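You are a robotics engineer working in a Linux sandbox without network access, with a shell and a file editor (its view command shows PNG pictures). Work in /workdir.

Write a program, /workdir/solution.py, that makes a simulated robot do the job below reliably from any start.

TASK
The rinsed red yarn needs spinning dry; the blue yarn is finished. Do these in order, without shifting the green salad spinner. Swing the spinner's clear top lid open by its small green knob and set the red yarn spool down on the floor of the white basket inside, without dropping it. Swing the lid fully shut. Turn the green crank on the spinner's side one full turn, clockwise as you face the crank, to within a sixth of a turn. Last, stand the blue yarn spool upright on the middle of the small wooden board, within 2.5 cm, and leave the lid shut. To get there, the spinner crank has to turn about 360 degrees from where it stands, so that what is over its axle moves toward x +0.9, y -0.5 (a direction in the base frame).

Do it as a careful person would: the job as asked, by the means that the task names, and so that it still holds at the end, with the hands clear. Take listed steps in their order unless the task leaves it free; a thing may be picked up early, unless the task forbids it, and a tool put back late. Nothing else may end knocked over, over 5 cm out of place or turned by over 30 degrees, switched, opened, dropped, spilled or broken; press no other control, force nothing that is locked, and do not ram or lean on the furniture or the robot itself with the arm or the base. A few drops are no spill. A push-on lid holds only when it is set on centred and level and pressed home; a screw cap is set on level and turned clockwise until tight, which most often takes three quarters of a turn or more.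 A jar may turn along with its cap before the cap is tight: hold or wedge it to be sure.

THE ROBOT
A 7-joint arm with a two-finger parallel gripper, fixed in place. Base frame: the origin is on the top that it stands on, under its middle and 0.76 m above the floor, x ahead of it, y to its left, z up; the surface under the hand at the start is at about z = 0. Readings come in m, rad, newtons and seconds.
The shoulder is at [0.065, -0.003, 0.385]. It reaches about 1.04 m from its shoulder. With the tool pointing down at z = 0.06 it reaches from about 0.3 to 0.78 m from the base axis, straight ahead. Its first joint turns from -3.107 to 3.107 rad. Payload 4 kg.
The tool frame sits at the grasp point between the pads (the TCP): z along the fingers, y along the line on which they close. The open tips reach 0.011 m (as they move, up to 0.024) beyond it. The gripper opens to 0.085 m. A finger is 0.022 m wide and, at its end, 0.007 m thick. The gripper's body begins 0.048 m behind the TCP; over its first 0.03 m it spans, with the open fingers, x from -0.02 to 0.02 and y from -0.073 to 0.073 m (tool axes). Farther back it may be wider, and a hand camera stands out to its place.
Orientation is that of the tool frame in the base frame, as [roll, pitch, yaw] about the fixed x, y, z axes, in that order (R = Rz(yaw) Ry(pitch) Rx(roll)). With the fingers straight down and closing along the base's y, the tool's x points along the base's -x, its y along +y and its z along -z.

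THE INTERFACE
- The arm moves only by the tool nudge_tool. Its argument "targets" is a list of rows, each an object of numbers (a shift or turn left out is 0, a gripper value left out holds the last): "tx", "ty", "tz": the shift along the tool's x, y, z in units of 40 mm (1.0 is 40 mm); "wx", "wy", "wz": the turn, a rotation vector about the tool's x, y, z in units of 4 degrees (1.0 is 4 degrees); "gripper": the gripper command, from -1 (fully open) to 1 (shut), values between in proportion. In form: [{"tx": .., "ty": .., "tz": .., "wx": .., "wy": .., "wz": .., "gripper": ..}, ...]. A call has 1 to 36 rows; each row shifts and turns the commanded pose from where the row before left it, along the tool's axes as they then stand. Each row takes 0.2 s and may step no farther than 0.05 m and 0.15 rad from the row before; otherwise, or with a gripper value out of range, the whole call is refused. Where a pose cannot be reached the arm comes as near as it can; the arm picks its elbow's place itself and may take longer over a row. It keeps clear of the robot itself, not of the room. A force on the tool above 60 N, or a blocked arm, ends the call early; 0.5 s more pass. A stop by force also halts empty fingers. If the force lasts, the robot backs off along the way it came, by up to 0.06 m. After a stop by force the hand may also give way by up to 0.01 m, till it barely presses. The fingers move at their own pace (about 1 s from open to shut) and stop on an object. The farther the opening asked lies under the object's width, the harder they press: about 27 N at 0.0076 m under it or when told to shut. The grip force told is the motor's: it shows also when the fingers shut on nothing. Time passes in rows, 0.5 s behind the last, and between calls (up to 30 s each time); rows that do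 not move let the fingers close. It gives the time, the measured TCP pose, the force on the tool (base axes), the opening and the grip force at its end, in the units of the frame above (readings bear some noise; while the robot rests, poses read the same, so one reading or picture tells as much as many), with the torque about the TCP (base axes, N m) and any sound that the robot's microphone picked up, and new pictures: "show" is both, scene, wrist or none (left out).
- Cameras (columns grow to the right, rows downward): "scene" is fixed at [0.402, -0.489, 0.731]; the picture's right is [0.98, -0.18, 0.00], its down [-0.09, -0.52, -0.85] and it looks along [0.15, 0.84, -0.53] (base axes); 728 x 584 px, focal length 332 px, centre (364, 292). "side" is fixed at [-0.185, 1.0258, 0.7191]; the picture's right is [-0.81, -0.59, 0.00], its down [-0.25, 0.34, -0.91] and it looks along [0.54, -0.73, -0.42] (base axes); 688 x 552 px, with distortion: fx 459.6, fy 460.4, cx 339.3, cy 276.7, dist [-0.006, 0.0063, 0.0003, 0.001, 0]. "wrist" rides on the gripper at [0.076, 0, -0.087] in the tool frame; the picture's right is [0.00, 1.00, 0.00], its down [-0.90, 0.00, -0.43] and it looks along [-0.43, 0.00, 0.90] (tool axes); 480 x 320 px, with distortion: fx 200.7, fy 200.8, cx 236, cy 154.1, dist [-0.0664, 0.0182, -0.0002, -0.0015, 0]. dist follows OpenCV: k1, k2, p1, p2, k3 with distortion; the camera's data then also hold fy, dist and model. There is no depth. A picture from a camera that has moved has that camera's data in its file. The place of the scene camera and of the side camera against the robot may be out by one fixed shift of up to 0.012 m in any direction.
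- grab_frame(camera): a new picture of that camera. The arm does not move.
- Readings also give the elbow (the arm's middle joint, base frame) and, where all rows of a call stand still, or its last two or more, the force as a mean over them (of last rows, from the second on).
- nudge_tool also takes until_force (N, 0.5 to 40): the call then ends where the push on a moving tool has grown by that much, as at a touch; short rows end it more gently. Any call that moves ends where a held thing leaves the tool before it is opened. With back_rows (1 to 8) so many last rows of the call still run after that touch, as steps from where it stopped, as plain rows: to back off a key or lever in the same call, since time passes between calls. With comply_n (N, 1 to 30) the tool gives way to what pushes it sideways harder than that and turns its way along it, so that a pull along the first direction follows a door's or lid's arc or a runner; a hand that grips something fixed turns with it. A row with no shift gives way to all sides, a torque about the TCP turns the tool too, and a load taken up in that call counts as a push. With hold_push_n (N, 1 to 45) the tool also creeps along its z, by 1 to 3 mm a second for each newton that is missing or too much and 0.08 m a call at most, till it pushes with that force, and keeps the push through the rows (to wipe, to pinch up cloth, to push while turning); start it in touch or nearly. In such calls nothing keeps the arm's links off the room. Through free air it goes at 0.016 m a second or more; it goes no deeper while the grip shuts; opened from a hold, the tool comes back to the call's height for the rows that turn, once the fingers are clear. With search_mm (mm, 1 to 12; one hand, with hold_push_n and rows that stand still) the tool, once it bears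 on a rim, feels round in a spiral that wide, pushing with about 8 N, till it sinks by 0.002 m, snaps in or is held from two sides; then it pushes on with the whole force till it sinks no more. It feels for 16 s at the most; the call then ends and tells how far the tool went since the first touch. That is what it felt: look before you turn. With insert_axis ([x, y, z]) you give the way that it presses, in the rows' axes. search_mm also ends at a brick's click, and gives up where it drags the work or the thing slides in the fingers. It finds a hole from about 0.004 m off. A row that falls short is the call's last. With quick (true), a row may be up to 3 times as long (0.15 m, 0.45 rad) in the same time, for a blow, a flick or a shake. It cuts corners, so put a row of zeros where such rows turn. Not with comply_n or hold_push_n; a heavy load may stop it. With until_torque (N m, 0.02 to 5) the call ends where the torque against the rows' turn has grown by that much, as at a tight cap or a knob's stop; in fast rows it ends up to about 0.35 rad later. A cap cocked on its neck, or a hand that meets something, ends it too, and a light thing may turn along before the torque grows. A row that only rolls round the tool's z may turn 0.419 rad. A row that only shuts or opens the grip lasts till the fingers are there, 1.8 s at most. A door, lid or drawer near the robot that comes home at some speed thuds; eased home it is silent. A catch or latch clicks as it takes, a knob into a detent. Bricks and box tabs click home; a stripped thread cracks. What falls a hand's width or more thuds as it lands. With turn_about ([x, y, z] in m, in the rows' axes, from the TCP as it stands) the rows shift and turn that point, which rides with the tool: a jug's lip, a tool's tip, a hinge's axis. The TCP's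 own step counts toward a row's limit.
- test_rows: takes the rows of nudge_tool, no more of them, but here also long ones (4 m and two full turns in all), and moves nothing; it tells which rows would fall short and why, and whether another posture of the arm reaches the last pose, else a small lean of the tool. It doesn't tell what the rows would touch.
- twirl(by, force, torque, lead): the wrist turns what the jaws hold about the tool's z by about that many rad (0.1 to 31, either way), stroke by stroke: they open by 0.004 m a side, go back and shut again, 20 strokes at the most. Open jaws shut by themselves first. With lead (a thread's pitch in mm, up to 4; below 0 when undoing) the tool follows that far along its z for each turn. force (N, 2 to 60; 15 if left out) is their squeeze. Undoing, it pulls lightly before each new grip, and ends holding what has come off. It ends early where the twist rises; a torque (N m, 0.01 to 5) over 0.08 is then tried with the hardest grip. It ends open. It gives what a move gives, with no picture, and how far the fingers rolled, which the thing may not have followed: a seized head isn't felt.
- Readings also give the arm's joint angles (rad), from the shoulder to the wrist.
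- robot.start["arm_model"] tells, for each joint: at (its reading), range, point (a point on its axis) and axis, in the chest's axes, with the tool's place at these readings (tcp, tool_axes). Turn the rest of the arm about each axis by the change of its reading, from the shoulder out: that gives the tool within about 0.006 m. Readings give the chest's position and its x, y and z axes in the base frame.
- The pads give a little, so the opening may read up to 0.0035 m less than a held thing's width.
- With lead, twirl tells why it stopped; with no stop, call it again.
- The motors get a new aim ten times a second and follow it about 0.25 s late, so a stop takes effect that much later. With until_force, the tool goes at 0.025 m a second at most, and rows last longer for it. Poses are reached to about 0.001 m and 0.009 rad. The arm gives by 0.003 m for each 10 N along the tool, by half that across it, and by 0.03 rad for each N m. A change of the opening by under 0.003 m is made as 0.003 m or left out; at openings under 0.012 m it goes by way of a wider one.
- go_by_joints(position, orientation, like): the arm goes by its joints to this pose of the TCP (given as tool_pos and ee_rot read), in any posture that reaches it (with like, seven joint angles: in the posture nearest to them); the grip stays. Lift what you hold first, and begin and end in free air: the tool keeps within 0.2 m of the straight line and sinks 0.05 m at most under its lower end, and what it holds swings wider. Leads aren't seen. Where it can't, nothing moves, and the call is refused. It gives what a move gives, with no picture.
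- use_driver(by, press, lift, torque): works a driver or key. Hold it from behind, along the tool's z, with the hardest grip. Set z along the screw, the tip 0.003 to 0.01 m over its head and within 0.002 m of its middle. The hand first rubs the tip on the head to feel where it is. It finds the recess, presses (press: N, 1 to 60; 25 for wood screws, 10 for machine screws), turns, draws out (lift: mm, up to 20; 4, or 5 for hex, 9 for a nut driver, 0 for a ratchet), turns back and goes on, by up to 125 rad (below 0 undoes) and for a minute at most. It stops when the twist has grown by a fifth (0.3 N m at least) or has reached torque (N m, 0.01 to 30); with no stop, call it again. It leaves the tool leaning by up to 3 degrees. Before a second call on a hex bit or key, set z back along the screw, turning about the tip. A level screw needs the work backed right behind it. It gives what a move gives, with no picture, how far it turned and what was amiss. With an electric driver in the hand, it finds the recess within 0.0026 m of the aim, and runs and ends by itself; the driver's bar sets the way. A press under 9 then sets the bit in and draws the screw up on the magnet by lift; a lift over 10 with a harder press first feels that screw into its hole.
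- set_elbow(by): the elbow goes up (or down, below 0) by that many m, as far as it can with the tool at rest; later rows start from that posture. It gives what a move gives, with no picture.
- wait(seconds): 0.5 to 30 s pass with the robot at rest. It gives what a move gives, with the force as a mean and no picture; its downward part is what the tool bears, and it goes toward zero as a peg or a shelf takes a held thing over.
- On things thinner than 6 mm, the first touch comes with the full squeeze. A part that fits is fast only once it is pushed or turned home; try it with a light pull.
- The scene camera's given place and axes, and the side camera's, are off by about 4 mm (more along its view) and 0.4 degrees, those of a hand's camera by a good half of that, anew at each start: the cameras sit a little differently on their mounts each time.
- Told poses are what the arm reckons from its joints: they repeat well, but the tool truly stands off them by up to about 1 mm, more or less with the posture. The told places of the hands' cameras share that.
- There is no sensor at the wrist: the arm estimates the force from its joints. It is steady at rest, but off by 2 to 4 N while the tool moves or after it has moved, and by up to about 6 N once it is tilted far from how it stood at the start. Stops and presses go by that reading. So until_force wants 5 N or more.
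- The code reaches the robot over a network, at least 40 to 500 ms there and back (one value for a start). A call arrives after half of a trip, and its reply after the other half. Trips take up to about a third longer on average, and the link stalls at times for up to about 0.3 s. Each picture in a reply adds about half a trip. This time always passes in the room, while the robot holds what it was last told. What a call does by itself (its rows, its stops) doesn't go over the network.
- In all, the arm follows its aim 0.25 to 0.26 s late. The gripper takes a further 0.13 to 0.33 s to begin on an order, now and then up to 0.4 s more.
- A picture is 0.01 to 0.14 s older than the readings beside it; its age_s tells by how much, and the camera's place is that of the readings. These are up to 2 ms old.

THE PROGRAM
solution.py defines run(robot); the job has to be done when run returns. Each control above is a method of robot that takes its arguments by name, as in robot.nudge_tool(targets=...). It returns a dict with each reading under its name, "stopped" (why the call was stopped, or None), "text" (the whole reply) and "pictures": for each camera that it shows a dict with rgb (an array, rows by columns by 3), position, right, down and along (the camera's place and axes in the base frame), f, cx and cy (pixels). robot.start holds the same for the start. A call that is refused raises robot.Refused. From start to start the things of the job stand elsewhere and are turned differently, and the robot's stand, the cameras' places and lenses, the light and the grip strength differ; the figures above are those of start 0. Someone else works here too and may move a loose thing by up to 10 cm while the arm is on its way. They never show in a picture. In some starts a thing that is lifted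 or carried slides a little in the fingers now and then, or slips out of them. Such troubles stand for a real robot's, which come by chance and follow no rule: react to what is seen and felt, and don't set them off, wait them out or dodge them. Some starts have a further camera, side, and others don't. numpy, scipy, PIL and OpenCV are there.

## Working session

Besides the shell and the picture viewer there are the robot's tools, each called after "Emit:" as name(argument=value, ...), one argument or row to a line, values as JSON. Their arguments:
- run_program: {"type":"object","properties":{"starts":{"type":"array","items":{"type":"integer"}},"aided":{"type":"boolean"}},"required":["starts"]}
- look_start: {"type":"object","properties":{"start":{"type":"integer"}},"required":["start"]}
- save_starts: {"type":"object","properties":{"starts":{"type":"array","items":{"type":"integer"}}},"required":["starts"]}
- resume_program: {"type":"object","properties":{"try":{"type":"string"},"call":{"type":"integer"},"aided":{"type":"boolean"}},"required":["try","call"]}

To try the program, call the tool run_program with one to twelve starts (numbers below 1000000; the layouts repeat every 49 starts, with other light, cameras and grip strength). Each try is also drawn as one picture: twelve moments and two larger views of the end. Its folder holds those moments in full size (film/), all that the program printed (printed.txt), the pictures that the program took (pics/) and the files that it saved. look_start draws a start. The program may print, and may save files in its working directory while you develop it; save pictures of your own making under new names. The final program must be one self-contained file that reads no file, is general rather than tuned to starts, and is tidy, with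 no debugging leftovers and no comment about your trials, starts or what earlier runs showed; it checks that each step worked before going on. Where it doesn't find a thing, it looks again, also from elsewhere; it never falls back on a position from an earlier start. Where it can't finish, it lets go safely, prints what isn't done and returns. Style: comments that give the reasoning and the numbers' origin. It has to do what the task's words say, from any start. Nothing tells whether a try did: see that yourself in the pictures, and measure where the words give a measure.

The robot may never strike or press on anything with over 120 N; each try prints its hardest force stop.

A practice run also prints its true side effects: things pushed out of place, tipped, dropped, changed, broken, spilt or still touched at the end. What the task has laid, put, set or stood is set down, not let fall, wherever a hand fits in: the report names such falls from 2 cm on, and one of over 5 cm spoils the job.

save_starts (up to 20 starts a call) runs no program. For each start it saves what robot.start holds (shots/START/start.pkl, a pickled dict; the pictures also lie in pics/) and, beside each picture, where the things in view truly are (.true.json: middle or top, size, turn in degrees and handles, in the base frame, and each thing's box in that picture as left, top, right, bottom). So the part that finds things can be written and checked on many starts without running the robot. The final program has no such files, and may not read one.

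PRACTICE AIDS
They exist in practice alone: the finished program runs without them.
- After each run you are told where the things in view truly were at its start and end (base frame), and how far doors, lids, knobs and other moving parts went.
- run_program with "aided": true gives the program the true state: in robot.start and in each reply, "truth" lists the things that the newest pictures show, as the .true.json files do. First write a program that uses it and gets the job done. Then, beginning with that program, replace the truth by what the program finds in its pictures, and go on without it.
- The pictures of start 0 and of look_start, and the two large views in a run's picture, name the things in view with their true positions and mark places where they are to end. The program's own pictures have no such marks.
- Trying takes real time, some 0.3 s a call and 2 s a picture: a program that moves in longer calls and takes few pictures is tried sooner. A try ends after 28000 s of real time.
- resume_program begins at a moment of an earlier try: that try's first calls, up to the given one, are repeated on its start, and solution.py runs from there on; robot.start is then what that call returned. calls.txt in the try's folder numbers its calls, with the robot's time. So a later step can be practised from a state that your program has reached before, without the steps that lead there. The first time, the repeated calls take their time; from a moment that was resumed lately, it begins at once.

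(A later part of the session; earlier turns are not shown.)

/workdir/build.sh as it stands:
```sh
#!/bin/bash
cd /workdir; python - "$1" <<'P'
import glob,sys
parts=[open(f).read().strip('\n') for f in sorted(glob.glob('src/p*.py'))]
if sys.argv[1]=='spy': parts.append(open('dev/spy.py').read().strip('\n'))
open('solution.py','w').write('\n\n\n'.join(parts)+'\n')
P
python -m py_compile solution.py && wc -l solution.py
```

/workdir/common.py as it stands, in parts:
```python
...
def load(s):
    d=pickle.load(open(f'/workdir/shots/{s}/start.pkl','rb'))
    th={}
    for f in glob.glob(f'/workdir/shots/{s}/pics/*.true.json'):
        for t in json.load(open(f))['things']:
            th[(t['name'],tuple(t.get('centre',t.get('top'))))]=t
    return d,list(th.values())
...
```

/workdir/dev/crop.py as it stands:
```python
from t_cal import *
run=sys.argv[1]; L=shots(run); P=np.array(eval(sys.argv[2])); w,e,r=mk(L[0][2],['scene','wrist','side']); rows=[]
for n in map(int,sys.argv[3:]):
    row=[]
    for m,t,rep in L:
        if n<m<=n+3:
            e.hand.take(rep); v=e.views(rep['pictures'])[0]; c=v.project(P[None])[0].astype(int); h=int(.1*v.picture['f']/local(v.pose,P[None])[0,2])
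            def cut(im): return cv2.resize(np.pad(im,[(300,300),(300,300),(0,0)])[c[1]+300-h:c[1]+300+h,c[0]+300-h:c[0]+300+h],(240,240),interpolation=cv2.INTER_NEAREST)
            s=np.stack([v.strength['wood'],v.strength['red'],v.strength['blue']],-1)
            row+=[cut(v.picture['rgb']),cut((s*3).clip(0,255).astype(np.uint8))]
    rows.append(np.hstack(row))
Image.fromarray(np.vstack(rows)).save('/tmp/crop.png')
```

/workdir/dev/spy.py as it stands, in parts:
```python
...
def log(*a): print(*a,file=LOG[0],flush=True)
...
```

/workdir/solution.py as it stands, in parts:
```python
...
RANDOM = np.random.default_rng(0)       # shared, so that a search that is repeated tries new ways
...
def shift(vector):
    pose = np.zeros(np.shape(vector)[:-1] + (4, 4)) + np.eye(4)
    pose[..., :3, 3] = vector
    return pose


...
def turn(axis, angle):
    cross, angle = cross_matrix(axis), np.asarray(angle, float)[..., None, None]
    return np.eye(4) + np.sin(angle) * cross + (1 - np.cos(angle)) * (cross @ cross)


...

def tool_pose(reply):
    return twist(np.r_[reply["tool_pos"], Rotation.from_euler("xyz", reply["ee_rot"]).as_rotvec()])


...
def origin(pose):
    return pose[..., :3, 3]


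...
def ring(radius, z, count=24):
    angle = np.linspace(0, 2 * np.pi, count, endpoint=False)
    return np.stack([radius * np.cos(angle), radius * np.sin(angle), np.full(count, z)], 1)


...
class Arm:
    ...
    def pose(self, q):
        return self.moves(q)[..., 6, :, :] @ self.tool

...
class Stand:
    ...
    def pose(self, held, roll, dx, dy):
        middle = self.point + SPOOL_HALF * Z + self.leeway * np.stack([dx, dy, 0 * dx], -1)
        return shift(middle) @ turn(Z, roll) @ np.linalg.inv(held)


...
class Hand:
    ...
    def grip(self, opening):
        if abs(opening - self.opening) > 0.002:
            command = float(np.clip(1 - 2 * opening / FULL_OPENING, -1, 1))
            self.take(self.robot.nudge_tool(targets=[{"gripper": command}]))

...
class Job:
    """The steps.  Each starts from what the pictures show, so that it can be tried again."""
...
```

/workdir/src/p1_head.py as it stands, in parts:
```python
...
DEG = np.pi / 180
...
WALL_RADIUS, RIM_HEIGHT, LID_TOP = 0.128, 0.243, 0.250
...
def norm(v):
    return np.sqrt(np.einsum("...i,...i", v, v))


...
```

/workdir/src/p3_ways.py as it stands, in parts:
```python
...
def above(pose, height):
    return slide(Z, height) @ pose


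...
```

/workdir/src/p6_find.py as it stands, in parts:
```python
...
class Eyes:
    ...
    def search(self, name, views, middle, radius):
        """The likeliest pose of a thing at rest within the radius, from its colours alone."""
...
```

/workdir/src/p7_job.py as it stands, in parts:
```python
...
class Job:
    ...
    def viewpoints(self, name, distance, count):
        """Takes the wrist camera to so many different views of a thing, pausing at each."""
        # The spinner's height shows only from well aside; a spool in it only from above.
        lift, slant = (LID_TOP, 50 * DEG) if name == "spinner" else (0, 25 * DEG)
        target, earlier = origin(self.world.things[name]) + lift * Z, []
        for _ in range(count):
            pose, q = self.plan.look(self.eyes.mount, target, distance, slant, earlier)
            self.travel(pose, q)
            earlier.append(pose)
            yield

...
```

```bash
cat /tmp/bash_jobs.1000/e4a1ab487c9a/rc 2>/dev/null; grep -v '^$' /tmp/a.txt; echo; echo TWO; grep -v '^$' /tmp/b.txt; ps aux | grep t_replay | head
```

```text
0
016_start1 (n, ok before, ok now, out of sight) {'boa': [21, 21, 21, 0], 'red': [4, 4, 4, 0], 'blu': [20, 19, 20, 0], 'red-hand': [1, 1, 1, 0], 'red-in': [1, 1, 1, 0], 'blu-hand': [1, 0, 1, 0]}
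016_start10 (n, ok before, ok now, out of sight) {'boa': [24, 24, 24, 0], 'red': [4, 4, 4, 0], 'blu': [23, 23, 23, 0], 'red-hand': [1, 1, 1, 0], 'red-in': [1, 1, 1, 0], 'blu-hand': [1, 1, 1, 0]}
016_start2 (n, ok before, ok now, out of sight) {'boa': [26, 24, 26, 0], 'red': [10, 10, 10, 0], 'blu': [25, 14, 23, 0], 'red-hand': [1, 1, 1, 0], 'red-in': [1, 1, 1, 0], 'blu-hand': [1, 1, 1, 0]}
     84 load_red/pick/check/see blu was NO now NO d 6.6 to 7/8 fo 4/4 ya 0/4
     124 turn_crank/swing/check/see blu was OK now NO d 13.2 to 22/35 fo 10/13 ya 23/47
016_start23 (n, ok before, ok now, out of sight) {'boa': [28, 28, 28, 0], 'red': [4, 4, 4, 0], 'blu': [26, 21, 26, 0], 'red-hand': [1, 1, 1, 0], 'red-in': [1, 1, 1, 0], 'blu-hand': [2, 2, 2, 0]}
016_start31 (n, ok before, ok now, out of sight) {'boa': [19, 19, 19, 0], 'red': [4, 4, 4, 0], 'blu': [18, 18, 18, 0], 'red-hand': [1, 1, 1, 0], 'red-in': [1, 1, 1, 0], 'blu-hand': [1, 1, 1, 0]}
016_start32 (n, ok before, ok now, out of sight) {'boa': [34, 34, 34, 0], 'red': [10, 10, 10, 0], 'blu': [33, 29, 33, 0], 'red-hand': [3, 3, 3, 0], 'red-in': [3, 1, 1, 0], 'blu-hand': [1, 1, 1, 0]}
     126 load_red/swing_lid/swing/check/see red-in was NO now NO d 16.2 to 9/78 fo 0/0 ya 0/0
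     134 load_red/swing_lid/check/see red-in was NO now NO d 2.3 to 1/46 fo 3/6 ya 0/21
016_start6 (n, ok before, ok now, out of sight) {'boa': [24, 24, 24, 0], 'red': [4, 4, 4, 0], 'blu': [24, 23, 23, 0], 'red-hand': [1, 1, 1, 0], 'red-in': [2, 1, 2, 0]}
     164 turn_crank/swing/check/see blu was NO now NO d 1.5 to 7/7 fo 10/11 ya 3/3
017_start11 (n, ok before, ok now, out of sight) {'boa': [20, 20, 20, 0], 'red': [4, 4, 4, 0], 'blu': [19, 19, 19, 0], 'red-hand': [1, 1, 1, 0], 'red-in': [2, 1, 2, 0], 'blu-hand': [1, 1, 1, 0]}
017_start16 (n, ok before, ok now, out of sight) {'boa': [62, 48, 62, 0], 'red': [6, 6, 6, 0], 'blu': [61, 8, 61, 0], 'red-hand': [4, 4, 4, 0], 'red-in': [2, 1, 2, 0], 'blu-hand': [1, 1, 1, 0]}
017_start27 (n, ok before, ok now, out of sight) {'boa': [19, 19, 19, 0], 'red': [4, 4, 4, 0], 'blu': [18, 18, 18, 0], 'red-hand': [1, 1, 1, 0], 'red-in': [1, 1, 1, 0], 'blu-hand': [1, 1, 1, 0]}
017_start32 (n, ok before, ok now, out of sight) {'boa': [22, 22, 22, 0], 'red': [4, 4, 4, 0], 'blu': [21, 20, 21, 0], 'red-hand': [1, 1, 1, 0], 'red-in': [1, 1, 1, 0], 'blu-hand': [1, 1, 1, 0]}
017_start6 (n, ok before, ok now, out of sight) {'boa': [37, 37, 37, 0], 'red': [4, 4, 4, 0], 'blu': [36, 36, 36, 0], 'red-hand': [1, 1, 1, 0], 'red-in': [2, 1, 2, 0], 'blu-hand': [1, 1, 1, 0]}
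017_start9 (n, ok before, ok now, out of sight) {'boa': [20, 20, 20, 0], 'red': [4, 4, 4, 0], 'blu': [19, 19, 19, 0], 'red-hand': [1, 1, 1, 0], 'red-in': [2, 1, 2, 0], 'blu-hand': [1, 1, 1, 0]}
018_start122521 (n, ok before, ok now, out of sight) {'boa': [19, 19, 19, 0], 'red': [4, 4, 4, 0], 'blu': [18, 18, 18, 0], 'red-hand': [1, 1, 1, 0], 'red-in': [1, 1, 1, 0], 'blu-hand': [1, 1, 1, 0]}
018_start19619 (n, ok before, ok now, out of sight) {'boa': [19, 19, 19, 0], 'red': [4, 4, 4, 0], 'blu': [18, 18, 18, 0], 'red-hand': [1, 1, 1, 0], 'red-in': [1, 1, 1, 0], 'blu-hand': [1, 1, 1, 0]}
018_start2712 (n, ok before, ok now, out of sight) {'boa': [19, 19, 19, 0], 'red': [4, 4, 4, 0], 'blu': [18, 18, 18, 0], 'red-hand': [1, 1, 1, 0], 'red-in': [1, 1, 1, 0], 'blu-hand': [1, 1, 1, 0]}
018_start343022 (n, ok before, ok now, out of sight) {'boa': [20, 20, 20, 0], 'red': [4, 4, 4, 0], 'blu': [19, 19, 19, 0], 'red-hand': [1, 1, 1, 0], 'red-in': [2, 1, 2, 0], 'blu-hand': [1, 1, 1, 0]}
018_start357 (n, ok before, ok now, out of sight) {'boa': [19, 19, 19, 0], 'red': [4, 4, 4, 0], 'blu': [18, 18, 18, 0], 'red-hand': [1, 1, 1, 0], 'red-in': [1, 1, 1, 0], 'blu-hand': [1, 1, 1, 0]}
018_start54459 (n, ok before, ok now, out of sight) {'boa': [19, 19, 19, 0], 'red': [4, 4, 4, 0], 'blu': [18, 18, 18, 0], 'red-hand': [1, 1, 1, 0], 'red-in': [1, 1, 1, 0], 'blu-hand': [1, 1, 1, 0]}
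018_start61 (n, ok before, ok now, out of sight) {'boa': [19, 19, 19, 0], 'red': [4, 4, 4, 0], 'blu': [18, 18, 18, 0], 'red-hand': [1, 1, 1, 0], 'red-in': [1, 1, 1, 0], 'blu-hand': [1, 1, 1, 0]}
018_start6388 (n, ok before, ok now, out of sight) {'boa': [20, 20, 20, 0], 'red': [4, 4, 4, 0], 'blu': [19, 19, 19, 0], 'red-hand': [1, 1, 1, 0], 'red-in': [1, 1, 1, 0], 'blu-hand': [1, 1, 1, 0]}
018_start931016 (n, ok before, ok now, out of sight) {'boa': [19, 19, 19, 0], 'red': [4, 4, 4, 0], 'blu': [18, 18, 18, 0], 'red-hand': [1, 1, 1, 0], 'red-in': [1, 1, 1, 0], 'blu-hand': [1, 1, 1, 0]}
018_start995 (n, ok before, ok now, out of sight) {'boa': [21, 21, 21, 0], 'red': [4, 4, 4, 0], 'blu': [20, 20, 20, 0], 'red-hand': [3, 3, 2, 0], 'red-in': [1, 1, 1, 0], 'blu-hand': [1, 1, 1, 0]}
     61 load_red/put/approach/check/inspect/close_by/see red-hand was OK now NO d 7.1 to 19/51 fo 25/53 ya 19/100

TWO
016_start1 (n, ok before, ok now, out of sight) {'boa': [21, 21, 21, 0], 'red': [4, 4, 4, 0], 'blu': [20, 19, 20, 0], 'red-hand': [1, 1, 1, 0], 'red-in': [1, 1, 1, 0], 'blu-hand': [1, 0, 1, 0]}
016_start10 (n, ok before, ok now, out of sight) {'boa': [24, 24, 24, 0], 'red': [4, 4, 4, 0], 'blu': [23, 23, 23, 0], 'red-hand': [1, 1, 1, 0], 'red-in': [1, 1, 1, 0], 'blu-hand': [1, 1, 1, 0]}
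016_start2 (n, ok before, ok now, out of sight) {'boa': [26, 24, 26, 0], 'red': [10, 10, 9, 0], 'blu': [25, 14, 18, 5], 'red-hand': [1, 1, 1, 0], 'red-in': [1, 1, 1, 0], 'blu-hand': [1, 1, 1, 0]}
     65 swing_lid/swing/check/see red was OK now NO d 5.7 to 4/7 fo 0/0 ya 10/10
     124 turn_crank/swing/check/see blu was OK now NO d 13.5 to 0/13 fo 1/4 ya 3/18
     145 turn_crank/swing/check/see blu was NO now NO d 17.8 to 0/12 fo 0/0 ya 9/14
016_start23 (n, ok before, ok now, out of sight) {'boa': [28, 28, 27, 1], 'red': [4, 4, 4, 0], 'blu': [26, 21, 21, 3], 'red-hand': [1, 1, 1, 0], 'red-in': [1, 1, 1, 0], 'blu-hand': [2, 2, 2, 0]}
     47 load_red/inspect/close_by/see blu was OK now NO d 4.8 to 13/15 fo 14/17 ya 13/36
     70 load_red/check/see blu was OK now NO d 6.7 to 0/0 fo 5/8 ya 8/8
016_start31 (n, ok before, ok now, out of sight) {'boa': [19, 19, 13, 5], 'red': [4, 4, 4, 0], 'blu': [18, 18, 8, 5], 'red-hand': [1, 1, 1, 0], 'red-in': [1, 1, 1, 0], 'blu-hand': [1, 1, 1, 0]}
     100 turn_crank/swing/check/see blu was OK now NO d 7.6 to 1/16 fo 8/9 ya 16/30
     112 turn_crank/swing/check/see blu was OK now NO d 1.4 to 2/15 fo 1/2 ya 13/29
     123 turn_crank/swing/check/see blu was OK now NO d 5.9 to 2/15 fo 1/2 ya 10/26
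     155 turn_crank/swing/check/see boa was OK now NO d 2.7 bo 3/17
     155 turn_crank/swing/check/see blu was OK now NO d 2.6 to 3/16 fo 3/6 ya 16/30
     163 turn_crank/check/see blu was OK now NO d 4.7 to 3/24 fo 11/12 ya 25/45
016_start32 (n, ok before, ok now, out of sight) {'boa': [34, 34, 34, 0], 'red': [10, 10, 9, 0], 'blu': [33, 29, 29, 4], 'red-hand': [3, 3, 3, 0], 'red-in': [3, 1, 1, 0], 'blu-hand': [1, 1, 1, 0]}
     126 load_red/swing_lid/swing/check/see red-in was NO now NO d 16.3 to 9/56 fo 0/0 ya 0/0
     134 load_red/swing_lid/check/see red-in was NO now NO d 1.5 to 0/24 fo 3/6 ya 0/21
     141 load_red/inspect/close_by/see red was OK now NO d 9.0 to 13/31 fo 16/16 ya 29/50
016_start6 (n, ok before, ok now, out of sight) {'boa': [24, 24, 24, 0], 'red': [4, 4, 4, 0], 'blu': [24, 23, 17, 7], 'red-hand': [1, 1, 1, 0], 'red-in': [2, 1, 2, 0]}
017_start11 (n, ok before, ok now, out of sight) {'boa': [20, 20, 20, 0], 'red': [4, 4, 2, 2], 'blu': [19, 19, 18, 1], 'red-hand': [1, 1, 1, 0], 'red-in': [2, 1, 2, 0], 'blu-hand': [1, 1, 1, 0]}
017_start16 (n, ok before, ok now, out of sight) {'boa': [62, 48, 62, 0], 'red': [6, 6, 6, 0], 'blu': [61, 8, 61, 0], 'red-hand': [4, 4, 4, 0], 'red-in': [2, 1, 2, 0], 'blu-hand': [1, 1, 1, 0]}
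017_start27 (n, ok before, ok now, out of sight) {'boa': [19, 19, 18, 1], 'red': [4, 4, 4, 0], 'blu': [18, 18, 13, 5], 'red-hand': [1, 1, 1, 0], 'red-in': [1, 1, 1, 0], 'blu-hand': [1, 1, 1, 0]}
017_start32 (n, ok before, ok now, out of sight) {'boa': [22, 22, 22, 0], 'red': [4, 4, 4, 0], 'blu': [21, 20, 19, 2], 'red-hand': [1, 1, 1, 0], 'red-in': [1, 1, 1, 0], 'blu-hand': [1, 1, 1, 0]}
017_start6 (n, ok before, ok now, out of sight) {'boa': [37, 37, 37, 0], 'red': [4, 4, 4, 0], 'blu': [36, 36, 23, 13], 'red-hand': [1, 1, 1, 0], 'red-in': [2, 1, 2, 0], 'blu-hand': [1, 1, 1, 0]}
017_start9 (n, ok before, ok now, out of sight) {'boa': [20, 20, 20, 0], 'red': [4, 4, 4, 0], 'blu': [19, 19, 19, 0], 'red-hand': [1, 1, 1, 0], 'red-in': [2, 1, 2, 0], 'blu-hand': [1, 1, 1, 0]}
018_start122521 (n, ok before, ok now, out of sight) {'boa': [19, 19, 19, 0], 'red': [4, 4, 4, 0], 'blu': [18, 18, 18, 0], 'red-hand': [1, 1, 1, 0], 'red-in': [1, 1, 1, 0], 'blu-hand': [1, 1, 1, 0]}
018_start19619 (n, ok before, ok now, out of sight) {'boa': [19, 19, 19, 0], 'red': [4, 4, 4, 0], 'blu': [18, 18, 16, 1], 'red-hand': [1, 1, 1, 0], 'red-in': [1, 1, 1, 0], 'blu-hand': [1, 1, 1, 0]}
     180 stand_blue/standing/inspect/close_by/see blu was OK now NO d 0.1 to 16/23 fo 0/0 ya 7/22
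018_start2712 (n, ok before, ok now, out of sight) {'boa': [19, 19, 19, 0], 'red': [4, 4, 4, 0], 'blu': [18, 18, 13, 4], 'red-hand': [1, 1, 1, 0], 'red-in': [1, 1, 1, 0], 'blu-hand': [1, 1, 1, 0]}
     69 load_red/check/see blu was OK now NO d 0.2 to 0/0 fo 19/19 ya 13/15
018_start343022 (n, ok before, ok now, out of sight) {'boa': [20, 20, 20, 0], 'red': [4, 4, 4, 0], 'blu': [19, 19, 18, 1], 'red-hand': [1, 1, 1, 0], 'red-in': [2, 1, 2, 0], 'blu-hand': [1, 1, 1, 0]}
018_start357 (n, ok before, ok now, out of sight) {'boa': [19, 19, 19, 0], 'red': [4, 4, 4, 0], 'blu': [18, 18, 18, 0], 'red-hand': [1, 1, 1, 0], 'red-in': [1, 1, 1, 0], 'blu-hand': [1, 1, 1, 0]}
018_start54459 (n, ok before, ok now, out of sight) {'boa': [19, 19, 18, 1], 'red': [4, 4, 4, 0], 'blu': [18, 18, 16, 1], 'red-hand': [1, 1, 1, 0], 'red-in': [1, 1, 1, 0], 'blu-hand': [1, 1, 1, 0]}
     155 turn_crank/swing/approach/check/see blu was OK now NO d 6.0 to 10/10 fo 0/0 ya 4/5
018_start61 (n, ok before, ok now, out of sight) {'boa': [19, 19, 19, 0], 'red': [4, 4, 4, 0], 'blu': [18, 18, 18, 0], 'red-hand': [1, 1, 1, 0], 'red-in': [1, 1, 1, 0], 'blu-hand': [1, 1, 1, 0]}
018_start6388 (n, ok before, ok now, out of sight) {'boa': [20, 20, 20, 0], 'red': [4, 4, 4, 0], 'blu': [19, 19, 19, 0], 'red-hand': [1, 1, 1, 0], 'red-in': [1, 1, 1, 0], 'blu-hand': [1, 1, 1, 0]}
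018_start931016 (n, ok before, ok now, out of sight) {'boa': [19, 19, 19, 0], 'red': [4, 4, 4, 0], 'blu': [18, 18, 18, 0], 'red-hand': [1, 1, 1, 0], 'red-in': [1, 1, 1, 0], 'blu-hand': [1, 1, 1, 0]}
018_start995 (n, ok before, ok now, out of sight) {'boa': [21, 21, 21, 0], 'red': [4, 4, 4, 0], 'blu': [20, 20, 18, 0], 'red-hand': [3, 3, 2, 0], 'red-in': [1, 1, 1, 0], 'blu-hand': [1, 1, 0, 0]}
     61 load_red/put/approach/check/inspect/close_by/see red-hand was OK now NO d 7.0 to 19/36 fo 20/47 ya 11/80
     108 turn_crank/swing/approach/check/see blu was OK now NO d 3.7 to 13/45 fo 15/17 ya 46/54
     173 stand_blue/put/approach/check/see blu-hand was OK now NO d 0.9 to 47/47 fo 0/0 ya 0/20
     181 stand_blue/standing/inspect/close_by/see blu was OK now NO d 0.1 to 13/20 fo 0/0 ya 7/23
018_start735024 (n, ok before, ok now, out of sight) {'boa': [14, 14, 14, 0], 'red': [4, 4, 4, 0], 'blu': [14, 14, 14, 0], 'red-hand': [1, 0, 1, 0], 'red-in': [9, 0, 6, 3]}
018_start160 (n, ok before, ok now, out of sight) {'boa': [6, 6, 6, 0], 'red': [4, 4, 4, 0], 'blu': [6, 6, 6, 0], 'red-hand': [1, 1, 1, 0], 'red-in': [1, 0, 1, 0]}
agent     6938  0.0  0.0   4320  2632 ?        S    18:24   0:00 grep t_replay
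```

```bash
cd /workdir/dev && grep -A6 -E '^(179|178|177) ' ../runs/018_start19619/log.txt | cut -c1-200 | tail -12; grep -A5 -E '^(172|180) ' ../runs/018_start995/log.txt | cut -c1-200; python - <<'E'
import re,subprocess,numpy as np
from PIL import Image
ims=[]
for run,n in (('018_start19619',179),('018_start995',172),('018_start995',180),('018_start995',60)):
    L=open(f'/workdir/runs/{run}/log.txt').read().split('\n')
    i=[k for k,l in enumerate(L) if l.startswith(f'{n} ')][0]
    name='red' if n==60 else 'blue'
    l=[l for l in L[i:i+9] if f'fit {name}' in l][0]; P=re.search(r'\[(.*?)\]',l)[1].split()
    subprocess.run(['python','crop.py',run,'['+','.join(P)+']',str(n)]); ims.append(np.array(Image.open('/tmp/crop.png')))
Image.fromarray(np.vstack(ims)).save('/tmp/crop.png')
E
```

```text
177 stand_blue/put/release nudge 1 t 348.2 [0.5594, 0.5149, 0.0829] F [-0.7, -0.5, 2.9] op 0.0853 0.1 q [0.759, 1.276, -0.105, 0.677, 0.086, 1.115, 0.283] elb 0.000  
178 stand_blue/put nudge 7 t 350.2 [0.5552, 0.5078, 0.1827] F [1.1, 0.1, 1.3] op 0.0853 0.0 q [0.754, 1.134, -0.112, 0.674, 0.082, 1.262, 0.283] elb 0.001  
179 stand_blue/standing/inspect/close_by/viewpoints/travel go_by 0 t 351.8 [0.5019, 0.5296, 0.2543] F [0.0, -0.5, 0.0] op 0.0853 0.0 q [0.983, 1.028, -0.058, 0.709, 0.342, 1.37, 0.389] elb 0.002  
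   fit spinner OK 3 [ 0.4794  0.013  -0.0004] yaw -11.6 tilt 0 d 0.7 lid -0.1 crank 357.7 bo 92/94 hi 58/58 ge 25/53 kn 26/26 ha 45/50 
   fit board OK 3 [ 0.5582  0.5123 -0.0004] yaw 135.8 tilt 0 d 0.6  bo 154/171 
   fit blue spool OK 3 [0.5565 0.5112 0.0566] yaw -116.8 tilt 0 d 3.2  to 39/59 fo 0/0 ya 27/56 
cpu 60.524227894000006
172 stand_blue/put/approach/travel go_by 0 t 341.5 [0.5138, 0.6357, 0.1662] F [-0.9, -1.6, 0.4] op 0.0585 34.8 q [0.906, 1.127, -0.136, 0.812, 0.168, 0.852, -0.094] elb 0.002  
   fit blue spool OK 3 [0.5146 0.6356 0.1339] yaw -126.3 tilt 4 d 3.5  to 64/64 fo 1/3 ya 19/43 
   fit spinner OK 3 [ 0.4198  0.0108 -0.0008] yaw 126.0 tilt 0 d 0.1 lid -0.1 crank 366.9 bo 63/64 hi 23/41 ge 14/26 kn 13/13 ha 35/35 
   fit board OK 3 [ 0.5138  0.6404 -0.0008] yaw -20.3 tilt 0 d 4.3  bo 165/165 
176 stand_blue/put nudge 8 t 346.1 [0.5145, 0.6396, 0.1125] F [1.2, -0.7, -1.5] op 0.0585 34.2 q [0.874, 1.246, -0.178, 0.71, 0.129, 0.88, -0.042] elb 0.003  
177 stand_blue/put nudge 19 t 350.2 [0.5156, 0.6412, 0.0877] F [-0.7, 0.2, 0.3] op 0.0585 34.3 q [0.878, 1.276, -0.171, 0.726, 0.134, 0.822, -0.044] elb 0.000 stopped in row 18: the force on the tool 
--
180 stand_blue/standing/inspect/close_by/viewpoints/travel go_by 0 t 355.8 [0.4406, 0.6122, 0.2451] F [2.9, -0.3, -0.3] op 0.0853 0.0 q [1.114, 0.941, -0.061, 0.963, 0.412, 1.007, 0.445] elb 0.001  
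   fit spinner OK 3 [ 0.4197  0.0108 -0.0008] yaw 125.9 tilt 0 d 0.1 lid -0.1 crank 366.9 bo 47/58 hi 12/23 ge 13/26 kn 13/13 ha 35/35 
   fit board OK 3 [ 0.5167  0.6402 -0.0008] yaw -20.1 tilt 0 d 2.9  bo 166/170 
   fit blue spool OK 3 [0.514  0.6432 0.0562] yaw -126.1 tilt 0 d 2.0  to 37/47 fo 0/0 ya 28/50 
cpu 78.955626271
```

View /tmp/crop.png

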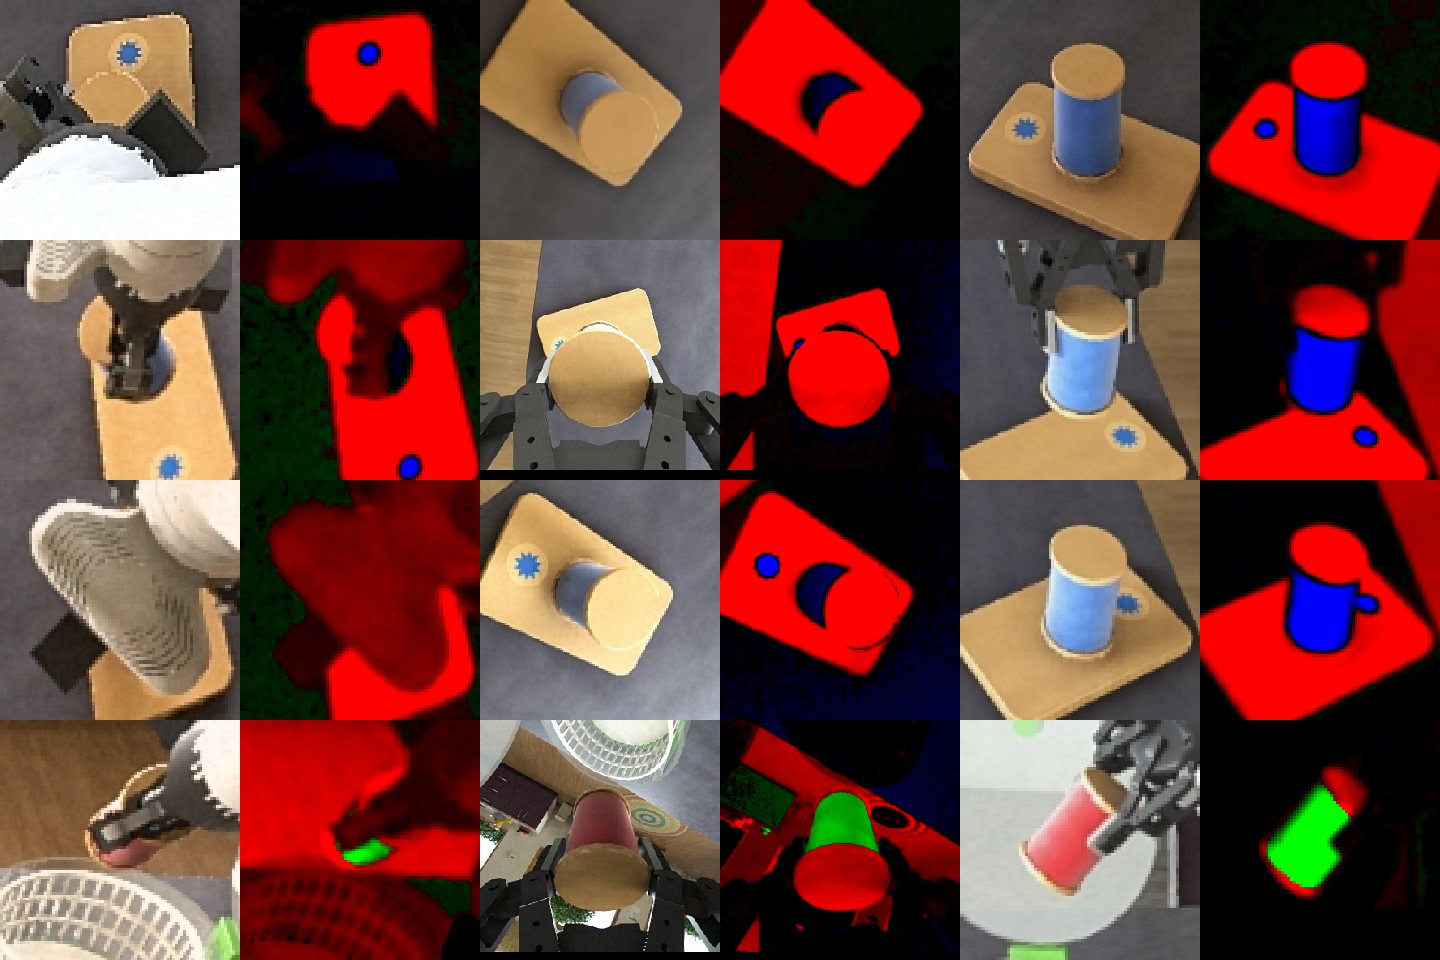

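```bash
cd /workdir && python - <<'E'
p='src/p7_job.py'; s=open(p).read()
s=s.replace('''        # The spinner's height shows only from well aside; a spool in it only from above.
        lift, slant = (LID_TOP, 50 * DEG) if name == "spinner" else (0, 25 * DEG)
''','''        # The spinner's height shows only from well aside; yarn glares when seen from above, but
        # the basket's rim hides a spool's middle from 50 degrees on.
        lift, slant = (LID_TOP, 50 * DEG) if name == "spinner" else (0, 40 * DEG)
''')
open(p,'w').write(s)
E
python - <<'E'
import glob,re,numpy as np
for d in sorted(glob.glob('/workdir/runs/01[5-8]_*')):
    last={}; tag=''; ev=[]
    try: L=open(d+'/log.txt').read().split('\n')
    except: continue
    for l in L:
        if l[:1].isdigit(): tag=' '.join(l.split()[:2])
        m=re.match(r'   fit (.*?) OK \d+ \[(.*?)\] yaw (\S+) tilt (\S+)',l)
        if m:
            p=np.array(m[2].split(),float)
            if m[1] in last and np.linalg.norm(p-last[m[1]])>.025 and 'put' not in tag: ev.append((m[1],tag[:30],round(np.linalg.norm(p-last[m[1]]),3)))
            last[m[1]]=p
    print(d.split('/')[-1],[e for e in ev if not(e[0]=='blue spool' and 'stand_blue/standing' in e[1]) and not (e[0]=='red spool' and 'load_red/check' in e[1])], open(d+'/printed.txt').read()[:300].replace('\n',' | '))
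E
```

```text
016_start1 [] All done. | 
016_start10 [] All done. | 
016_start2 [] All done. | 
016_start23 [] All done. | 
016_start31 [] All done. | 
016_start32 [('red spool', '82 load_red/swing_lid/swing/tr', np.float64(0.079)), ('red spool', '133 load_red/swing_lid/swing', np.float64(0.353))] Trying to set the red spool into the basket: the arm has no room to set the red spool down. | Trying to set the red spool into the basket: the arm stopped short (stopped in row 8: the force on the tool passed its limit at 87 N (the readings are from after the stop); the commanded pose is now the measu
016_start6 [] Trying to turn the crank: the arm has no room to turn the crank. | Trying to turn the crank: the arm has no room to turn the crank. | Trying to turn the crank: the arm has no room to turn the crank. | Trying to turn the crank: the arm has no room to turn the crank. | Trying to turn the crank: the arm has no
017_start11 [] All done. | 
017_start16 [] Trying to stand the blue spool on the board: the blue spool is nowhere to be seen. | Trying to stand the blue spool on the board: the blue spool is nowhere to be seen. | Trying to stand the blue spool on the board: the blue spool is nowhere to be seen. | Trying to stand the blue spool on the board: the bl
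017_start27 [] All done. | 
017_start32 [] All done. | 
017_start6 [] Trying to set the red spool into the basket: there is no free way for the arm. | All done. | 
017_start9 [] All done. | 
018_start122521 [] All done. | 
018_start160 [('red spool', '164 load_red/inspect/lookouts/', np.float64(0.322))] Trying to set the red spool into the basket: the red spool is not in the basket. | Trying to set the red spool into the basket: the red spool is nowhere to be seen. | All done. | 
018_start19619 [] All done. | 
018_start2712 [] All done. | 
018_start343022 [] All done. | 
018_start357 [] All done. | 
018_start54459 [] All done. | 
018_start61 [] All done. | 
018_start6388 [] All done. | 
018_start735024 [('red spool', '115 load_red/inspect/close_by/', np.float64(0.197))] Trying to set the red spool into the basket: the red spool is nowhere to be seen. | Trying to set the red spool into the basket: the red spool is nowhere to be seen. | Trying to set the red spool into the basket: the red spool is nowhere to be seen. | Trying to set the red spool into the basket: the red s
018_start931016 [] All done. | 
018_start995 [] All done. | 
```

```bash
cd /workdir && cat > dev/inject.py <<'E'
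import os,json
SCEN=json.loads('''@SCEN@''')
_init=Job.__init__
def __init__(self,robot):
    _init(self,robot); self.todo=[]
    key=min(SCEN,key=lambda k:norm(np.array(json.loads(k))-robot.start['tool_pos'])); self.todo=list(SCEN[key]); log('SCENARIO',self.todo)
    go=self.hand.go; job=self
    def newgo(arm,postures,goal):
        name=job.carried and job.carried.split()[0]
        def drop():
            log('INJECT drop',name); job.hand.grip(0.075); job.hand.grip(0)
        if name and 'drop0 '+name in job.todo:
            job.todo.remove('drop0 '+name); drop(); return False
        if name and 'drop1 '+name in job.todo:
            job.todo.remove('drop1 '+name); q=postures[0]+0.25*(postures[1]-postures[0]); go(arm,np.array([postures[0],q]),arm.pose(q)); drop(); return False
        if name and 'drop2 '+name in job.todo:
            job.todo.remove('drop2 '+name); go(arm,postures,goal); drop(); return False
        return go(arm,postures,goal)
    self.hand.go=newgo
Job.__init__=__init__
_approach=Job.approach
def approach(self,make_plan,landmark):
    w=self.world; key='move '+landmark.split()[0]
    if key in self.todo:
        self.todo.remove(key)
        for _ in range(200):
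            d=0.1*ring(1,0,360)[RANDOM.integers(360)]; p=origin(w.things[landmark])+d
            if all(norm((p-origin(t))[:2])>(0.26 if n=='spinner' else 0.13) for n,t in w.things.items() if n!=landmark) and norm(p[:2])<0.8: break
        log('INJECT move',landmark,d); w.things[landmark]=shift(d)@w.things[landmark]
    key='slide '+(self.carried or 'x').split()[0]
    if key in self.todo:
        self.todo.remove(key); log('INJECT slide'); w.held=shift([0.004,0,-0.008])@turn(Y,8*DEG)@w.held
    return _approach(self,make_plan,landmark)
Job.approach=approach
E
cat > dev/mkinject.py <<'E'
import sys,json,pickle,subprocess
S=eval(sys.argv[1]); out={}
for s,todo in S.items():
    d=pickle.load(open(f'/workdir/shots/{s}/start.pkl','rb')); out[json.dumps(list(map(float,d['tool_pos'])))]=todo
subprocess.run(['/workdir/build.sh','spy'])
open('/workdir/solution.py','a').write('\n\n'+open('/workdir/dev/inject.py').read().replace('@SCEN@',json.dumps(out)))
E
ls shots | tr '\n' ' '; python dev/mkinject.py "{25:['drop0 red','move blue','slide blue'],26:['move red','slide red','drop1 blue'],28:['drop1 red','move board'],29:['drop2 red','drop2 blue'],30:['move red','drop0 blue','move board'],33:['slide red','move blue','move spinner']}" && python -m py_compile solution.py
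```

```text
0 1 10 11 12 13 14 15 16 17 18 19 2 20 21 22 23 24 25 26 27 28 29 3 30 31 32 33 34 35 4 5 6 7 8 9 1422 solution.py
```

Emit:
run_program(
  starts=[25,26,28,29,30,33],
)

```text
start 25: the program ran to its end; ended at 440 s after 227 calls; force stops 0; side effects: none; picture: runs/019_start25/film.png
truly, at the start (base frame, m): spinner lid middle [0.465, 0.645, 0.246], turned to -0.0 degrees (shut 0.0, open 95.0); yarn spool middle [0.531, 0.396, 0.045], turned 116.0 degrees; spinner basket top [0.466, 0.642, 0.119], turned -161.0 degrees; spinner crank middle [0.301, 0.586, 0.045], turned to -0.0 degrees (shut 0.0, open 360.0); yarn spool middle [0.364, 0.324, 0.045], turned -87.0 degrees; breakfast board middle [0.678, 0.145, 0.006], turned -176.0 degrees
truly, at the end (base frame, m): spinner lid middle [0.468, 0.648, 0.246], turned to -0.0 degrees (shut 0.0, open 95.0); yarn spool middle [0.493, 0.634, 0.164], turned -108.0 degrees; spinner crank middle [0.305, 0.586, 0.045], turned to 352.8 degrees (shut 0.0, open 360.0); yarn spool middle [0.678, 0.155, 0.057], turned -98.0 degrees; breakfast board middle [0.678, 0.145, 0.006], turned -176.0 degrees
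truly, parts that move: spinner lid turns from 0 (shut) to 95 (open) degrees: -0 at the start, -0 to 92.6 on the way, -0 at the end; spinner crank turns from 0 (shut) to 360 (open) degrees: -0 at the start, -0.3 to 352.8 on the way, 352.8 at the end; spinner basket turns from 0 (shut) to 360 (open) degrees: -0 at the start, -1.8 to 0.8 on the way, -1.8 at the end; spinner basket turns from 0 (shut) to 360 (open) degrees: 331.1 at the start, 331.1 to 1778.5 on the way, 1778.5 at the end; spinner basket turns from 0 (shut) to 360 (open) degrees: 336.1 at the start, 335.2 to 2116.7 on the way, 2116.7 at the end; spinner basket turns from 0 (shut) to 360 (open) degrees: 702.5 at the start, 702 to 702.5 on the way, 702 at the end; spinner basket turns from 0 (shut) to 360 (open) degrees: 1060.7 at the start, 1060.7 to 1422.7 on the way, 1422.7 at the end; spinner basket turns from 0 (shut) to 360 (open) degrees: 1776.2 at the start, 1776.2 to 1776.2 on the way, 1776.2 at the end
Trying to set the red spool into the basket: the red spool has slipped out of the fingers.
All done.

start 26: the program ran to its end; ended at 474 s after 233 calls; force stops 0; side effects: none; picture: runs/019_start26/film.png
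truly, at the start (base frame, m): spinner lid middle [0.657, 0.297, 0.246], turned to -0.0 degrees (shut 0.0, open 95.0); yarn spool middle [0.769, 0.051, 0.045], turned 132.0 degrees; spinner basket top [0.657, 0.294, 0.119], turned -177.0 degrees; spinner crank middle [0.483, 0.285, 0.045], turned to -0.0 degrees (shut 0.0, open 360.0); yarn spool middle [0.386, -0.02, 0.045], turned -26.0 degrees; breakfast board middle [0.719, -0.273, 0.006], turned 157.0 degrees
truly, at the end (base frame, m): spinner lid middle [0.658, 0.295, 0.246], turned to -0.0 degrees (shut 0.0, open 95.0); yarn spool middle [0.66, 0.291, 0.164], turned 32.0 degrees; spinner crank middle [0.484, 0.284, 0.045], turned to 360.4 degrees (shut 0.0, open 360.0); yarn spool middle [0.721, -0.275, 0.057], turned -102.0 degrees; breakfast board middle [0.719, -0.273, 0.006], turned 158.0 degrees
truly, parts that move: spinner lid turns from 0 (shut) to 95 (open) degrees: -0 at the start, -0 to 92.5 on the way, -0 at the end; spinner crank turns from 0 (shut) to 360 (open) degrees: -0 at the start, -0.5 to 360.4 on the way, 360.4 at the end; spinner basket turns from 0 (shut) to 360 (open) degrees: -0 at the start, -0.3 to -0 on the way, -0.3 at the end; spinner basket turns from 0 (shut) to 360 (open) degrees: -0 at the start, -0.3 to 2162.4 on the way, 2162.4 at the end; spinner basket turns from 0 (shut) to 360 (open) degrees: -0.3 at the start, -3.2 to 1790.1 on the way, 1790.1 at the end; spinner basket turns from 0 (shut) to 360 (open) degrees: 2162.4 at the start, 2162.4 to 2162.4 on the way, 2162.4 at the end
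Trying to stand the blue spool on the board: the blue spool has slipped out of the fingers.
All done.

start 28: the program ran to its end; ended at 410 s after 213 calls; force stops 0; side effects: none; picture: runs/019_start28/film.png
truly, at the start (base frame, m): spinner lid middle [0.52, 0.06, 0.246], turned to -0.0 degrees (shut 0.0, open 95.0); yarn spool middle [0.412, 0.307, 0.045], turned -135.0 degrees; spinner basket top [0.522, 0.062, 0.119], turned -43.0 degrees; spinner crank middle [0.649, -0.057, 0.045], turned to -0.0 degrees (shut 0.0, open 360.0); yarn spool middle [0.699, 0.167, 0.045], turned 146.0 degrees; breakfast board middle [0.541, 0.61, 0.006], turned 8.0 degrees
truly, at the end (base frame, m): spinner lid middle [0.52, 0.059, 0.246], turned to -0.0 degrees (shut 0.0, open 95.0); yarn spool middle [0.511, 0.084, 0.164], turned 143.0 degrees; spinner crank middle [0.648, -0.059, 0.045], turned to 360.0 degrees (shut 0.0, open 360.0); yarn spool middle [0.54, 0.609, 0.057], turned -21.0 degrees; breakfast board middle [0.541, 0.61, 0.006], turned 8.0 degrees
truly, parts that move: spinner lid turns from 0 (shut) to 95 (open) degrees: -0 at the start, -0 to 93.2 on the way, -0 at the end; spinner crank turns from 0 (shut) to 360 (open) degrees: -0 at the start, -1.3 to 360 on the way, 360 at the end; spinner basket turns from 0 (shut) to 360 (open) degrees: -0 at the start, -0.1 to 2159.8 on the way, 2159.8 at the end; spinner basket turns from 0 (shut) to 360 (open) degrees: -0 at the start, -0 to -0 on the way, -0 at the end; spinner basket turns from 0 (shut) to 360 (open) degrees: -0.1 at the start, -5.6 to -0.1 on the way, -5.6 at the end; spinner basket turns from 0 (shut) to 360 (open) degrees: -5.6 at the start, -7.8 to -5.6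 on the way, -7.8 at the end; spinner basket turns from 0 (shut) to 360 (open) degrees: 365.1 at the start, 365.1 to 369.5 on the way, 369.5 at the end; spinner basket turns from 0 (shut) to 360 (open) degrees: 710.7 at the start, 710.7 to 710.9 on the way, 710.9 at the end
Trying to set the red spool into the basket: the red spool has slipped out of the fingers.
All done.

start 29: the program ran to its end; ended at 483 s after 211 calls; force stops 0; side effects: yarn was dropped, not set down; picture: runs/019_start29/film.png
truly, at the start (base frame, m): spinner lid middle [0.337, 0.392, 0.246], turned to -0.0 degrees (shut 0.0, open 95.0); yarn spool middle [0.078, 0.564, 0.045], turned -125.0 degrees; spinner basket top [0.339, 0.394, 0.119], turned -61.0 degrees; spinner crank middle [0.423, 0.241, 0.045], turned to -0.0 degrees (shut 0.0, open 360.0); yarn spool middle [0.443, 0.667, 0.045], turned 25.0 degrees; breakfast board middle [-0.021, 0.784, 0.006], turned -92.0 degrees
truly, at the end (base frame, m): spinner lid middle [0.337, 0.392, 0.246], turned to -0.0 degrees (shut 0.0, open 95.0); yarn spool middle [0.303, 0.338, 0.149], turned 54.0 degrees; spinner crank middle [0.425, 0.241, 0.045], turned to 358.3 degrees (shut 0.0, open 360.0); yarn spool middle [-0.019, 0.782, 0.057], turned -179.0 degrees; breakfast board middle [-0.021, 0.784, 0.006], turned -92.0 degrees; spinner basket middle [0.339, 0.393, 0.146], turned to 2149.5 degrees (shut 0.0, open 360.0)
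truly, parts that move: spinner lid turns from 0 (shut) to 95 (open) degrees: -0 at the start, -0 to 92.4 on the way, -0 at the end; spinner crank turns from 0 (shut) to 360 (open) degrees: -0 at the start, -0.4 to 358.3 on the way, 358.3 at the end; spinner basket turns from 0 (shut) to 360 (open) degrees: -0 at the start, -0 to -0 on the way, 0 at the end; spinner basket turns from 0 (shut) to 360 (open) degrees: -0 at the start, -0 to -0 on the way, -0 at the end; spinner basket turns from 0 (shut) to 360 (open) degrees: -0 at the start, -2.3 to 2149.5 on the way, 2149.5 at the end
Trying to set the red spool into the basket: the red spool has slipped out of the fingers.
Trying to stand the blue spool on the board: the blue spool has slipped out of the fingers.
All done.

start 30: the program ran to its end; ended at 393 s after 200 calls; force stops 0; side effects: none; picture: runs/019_start30/film.png
truly, at the start (base frame, m): spinner lid middle [0.413, 0.122, 0.246], turned to -0.0 degrees (shut 0.0, open 95.0); yarn spool middle [0.494, 0.447, 0.045], turned -14.0 degrees; spinner basket top [0.412, 0.124, 0.119], turned 37.0 degrees; spinner crank middle [0.551, 0.23, 0.045], turned to -0.0 degrees (shut 0.0, open 360.0); yarn spool middle [0.762, 0.348, 0.045], turned 63.0 degrees; breakfast board middle [0.508, 0.631, 0.006], turned -47.0 degrees
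truly, at the end (base frame, m): spinner lid middle [0.414, 0.121, 0.246], turned to -0.0 degrees (shut 0.0, open 95.0); yarn spool middle [0.412, 0.124, 0.164], turned 158.0 degrees; spinner crank middle [0.553, 0.226, 0.045], turned to 361.6 degrees (shut 0.0, open 360.0); yarn spool middle [0.505, 0.63, 0.057], turned 136.0 degrees; breakfast board middle [0.508, 0.631, 0.006], turned -47.0 degrees; spinner basket middle [0.412, 0.124, 0.146], turned to 2169.4 degrees (shut 0.0, open 360.0); salad spinner middle [0.413, 0.127, 0.125], turned 36.0 degrees
truly, parts that move: spinner lid turns from 0 (shut) to 95 (open) degrees: -0 at the start, -0 to 90.8 on the way, -0 at the end; spinner crank turns from 0 (shut) to 360 (open) degrees: -0 at the start, -0 to 361.6 on the way, 361.6 at the end; spinner basket turns from 0 (shut) to 360 (open) degrees: -0 at the start, -0.1 to 1438.1 on the way, 1438.1 at the end; spinner basket turns from 0 (shut) to 360 (open) degrees: -0 at the start, -0.1 to 2169.4 on the way, 2169.4 at the end; spinner basket turns from 0 (shut) to 360 (open) degrees: -0 at the start, -0 to -0 on the way, -0 at the end
Trying to stand the blue spool on the board: the blue spool has slipped out of the fingers.
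All done.

start 33: the program ran to its end; ended at 388 s after 202 calls; force stops 0; side effects: none; picture: runs/019_start33/film.png
truly, at the start (base frame, m): spinner lid middle [0.308, 0.203, 0.246], turned to -0.0 degrees (shut 0.0, open 95.0); yarn spool middle [0.607, 0.091, 0.045], turned 42.0 degrees; spinner basket top [0.306, 0.202, 0.119], turned 106.0 degrees; spinner crank middle [0.258, 0.37, 0.045], turned to -0.0 degrees (shut 0.0, open 360.0); yarn spool middle [0.531, -0.146, 0.045], turned -151.0 degrees; breakfast board middle [0.826, 0.078, 0.006], turned 96.0 degrees; spinner basket middle [0.306, 0.202, 0.146], turned to -0.0 degrees (shut 0.0, open 360.0)
truly, at the end (base frame, m): spinner lid middle [0.308, 0.204, 0.246], turned to -0.0 degrees (shut 0.0, open 95.0); yarn spool middle [0.3, 0.206, 0.164], turned 141.0 degrees; spinner basket top [0.306, 0.203, 0.119], turned 118.0 degrees; spinner crank middle [0.26, 0.371, 0.045], turned to 362.0 degrees (shut 0.0, open 360.0); yarn spool middle [0.823, 0.078, 0.057], turned 77.0 degrees; breakfast board middle [0.826, 0.078, 0.006], turned 96.0 degrees
truly, parts that move: spinner lid turns from 0 (shut) to 95 (open) degrees: -0 at the start, -0 to 90.9 on the way, -0 at the end; spinner crank turns from 0 (shut) to 360 (open) degrees: -0 at the start, -0 to 362 on the way, 362 at the end; spinner basket turns from 0 (shut) to 360 (open) degrees: -0 at the start, -0 to 1004.9 on the way, 1004.9 at the end; spinner basket turns from 0 (shut) to 360 (open) degrees: 0 at the start, 0 to 0 on the way, -0 at the end; spinner basket turns from 0 (shut) to 360 (open) degrees: 0 at the start, 0 to 0.4 on the way, 0.4 at the end; spinner basket turns from 0 (shut) to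 360 (open) degrees: 313.4 at the start, 313 to 313.4 on the way, 313 at the end; spinner basket turns from 0 (shut) to 360 (open) degrees: 313 at the start, 313 to 2171.8 on the way, 2171.8 at the end; spinner basket turns from 0 (shut) to 360 (open) degrees: 1359.2 at the start, 1359.2 to 2171.8 on the way, 2171.8 at the end
All done.
```

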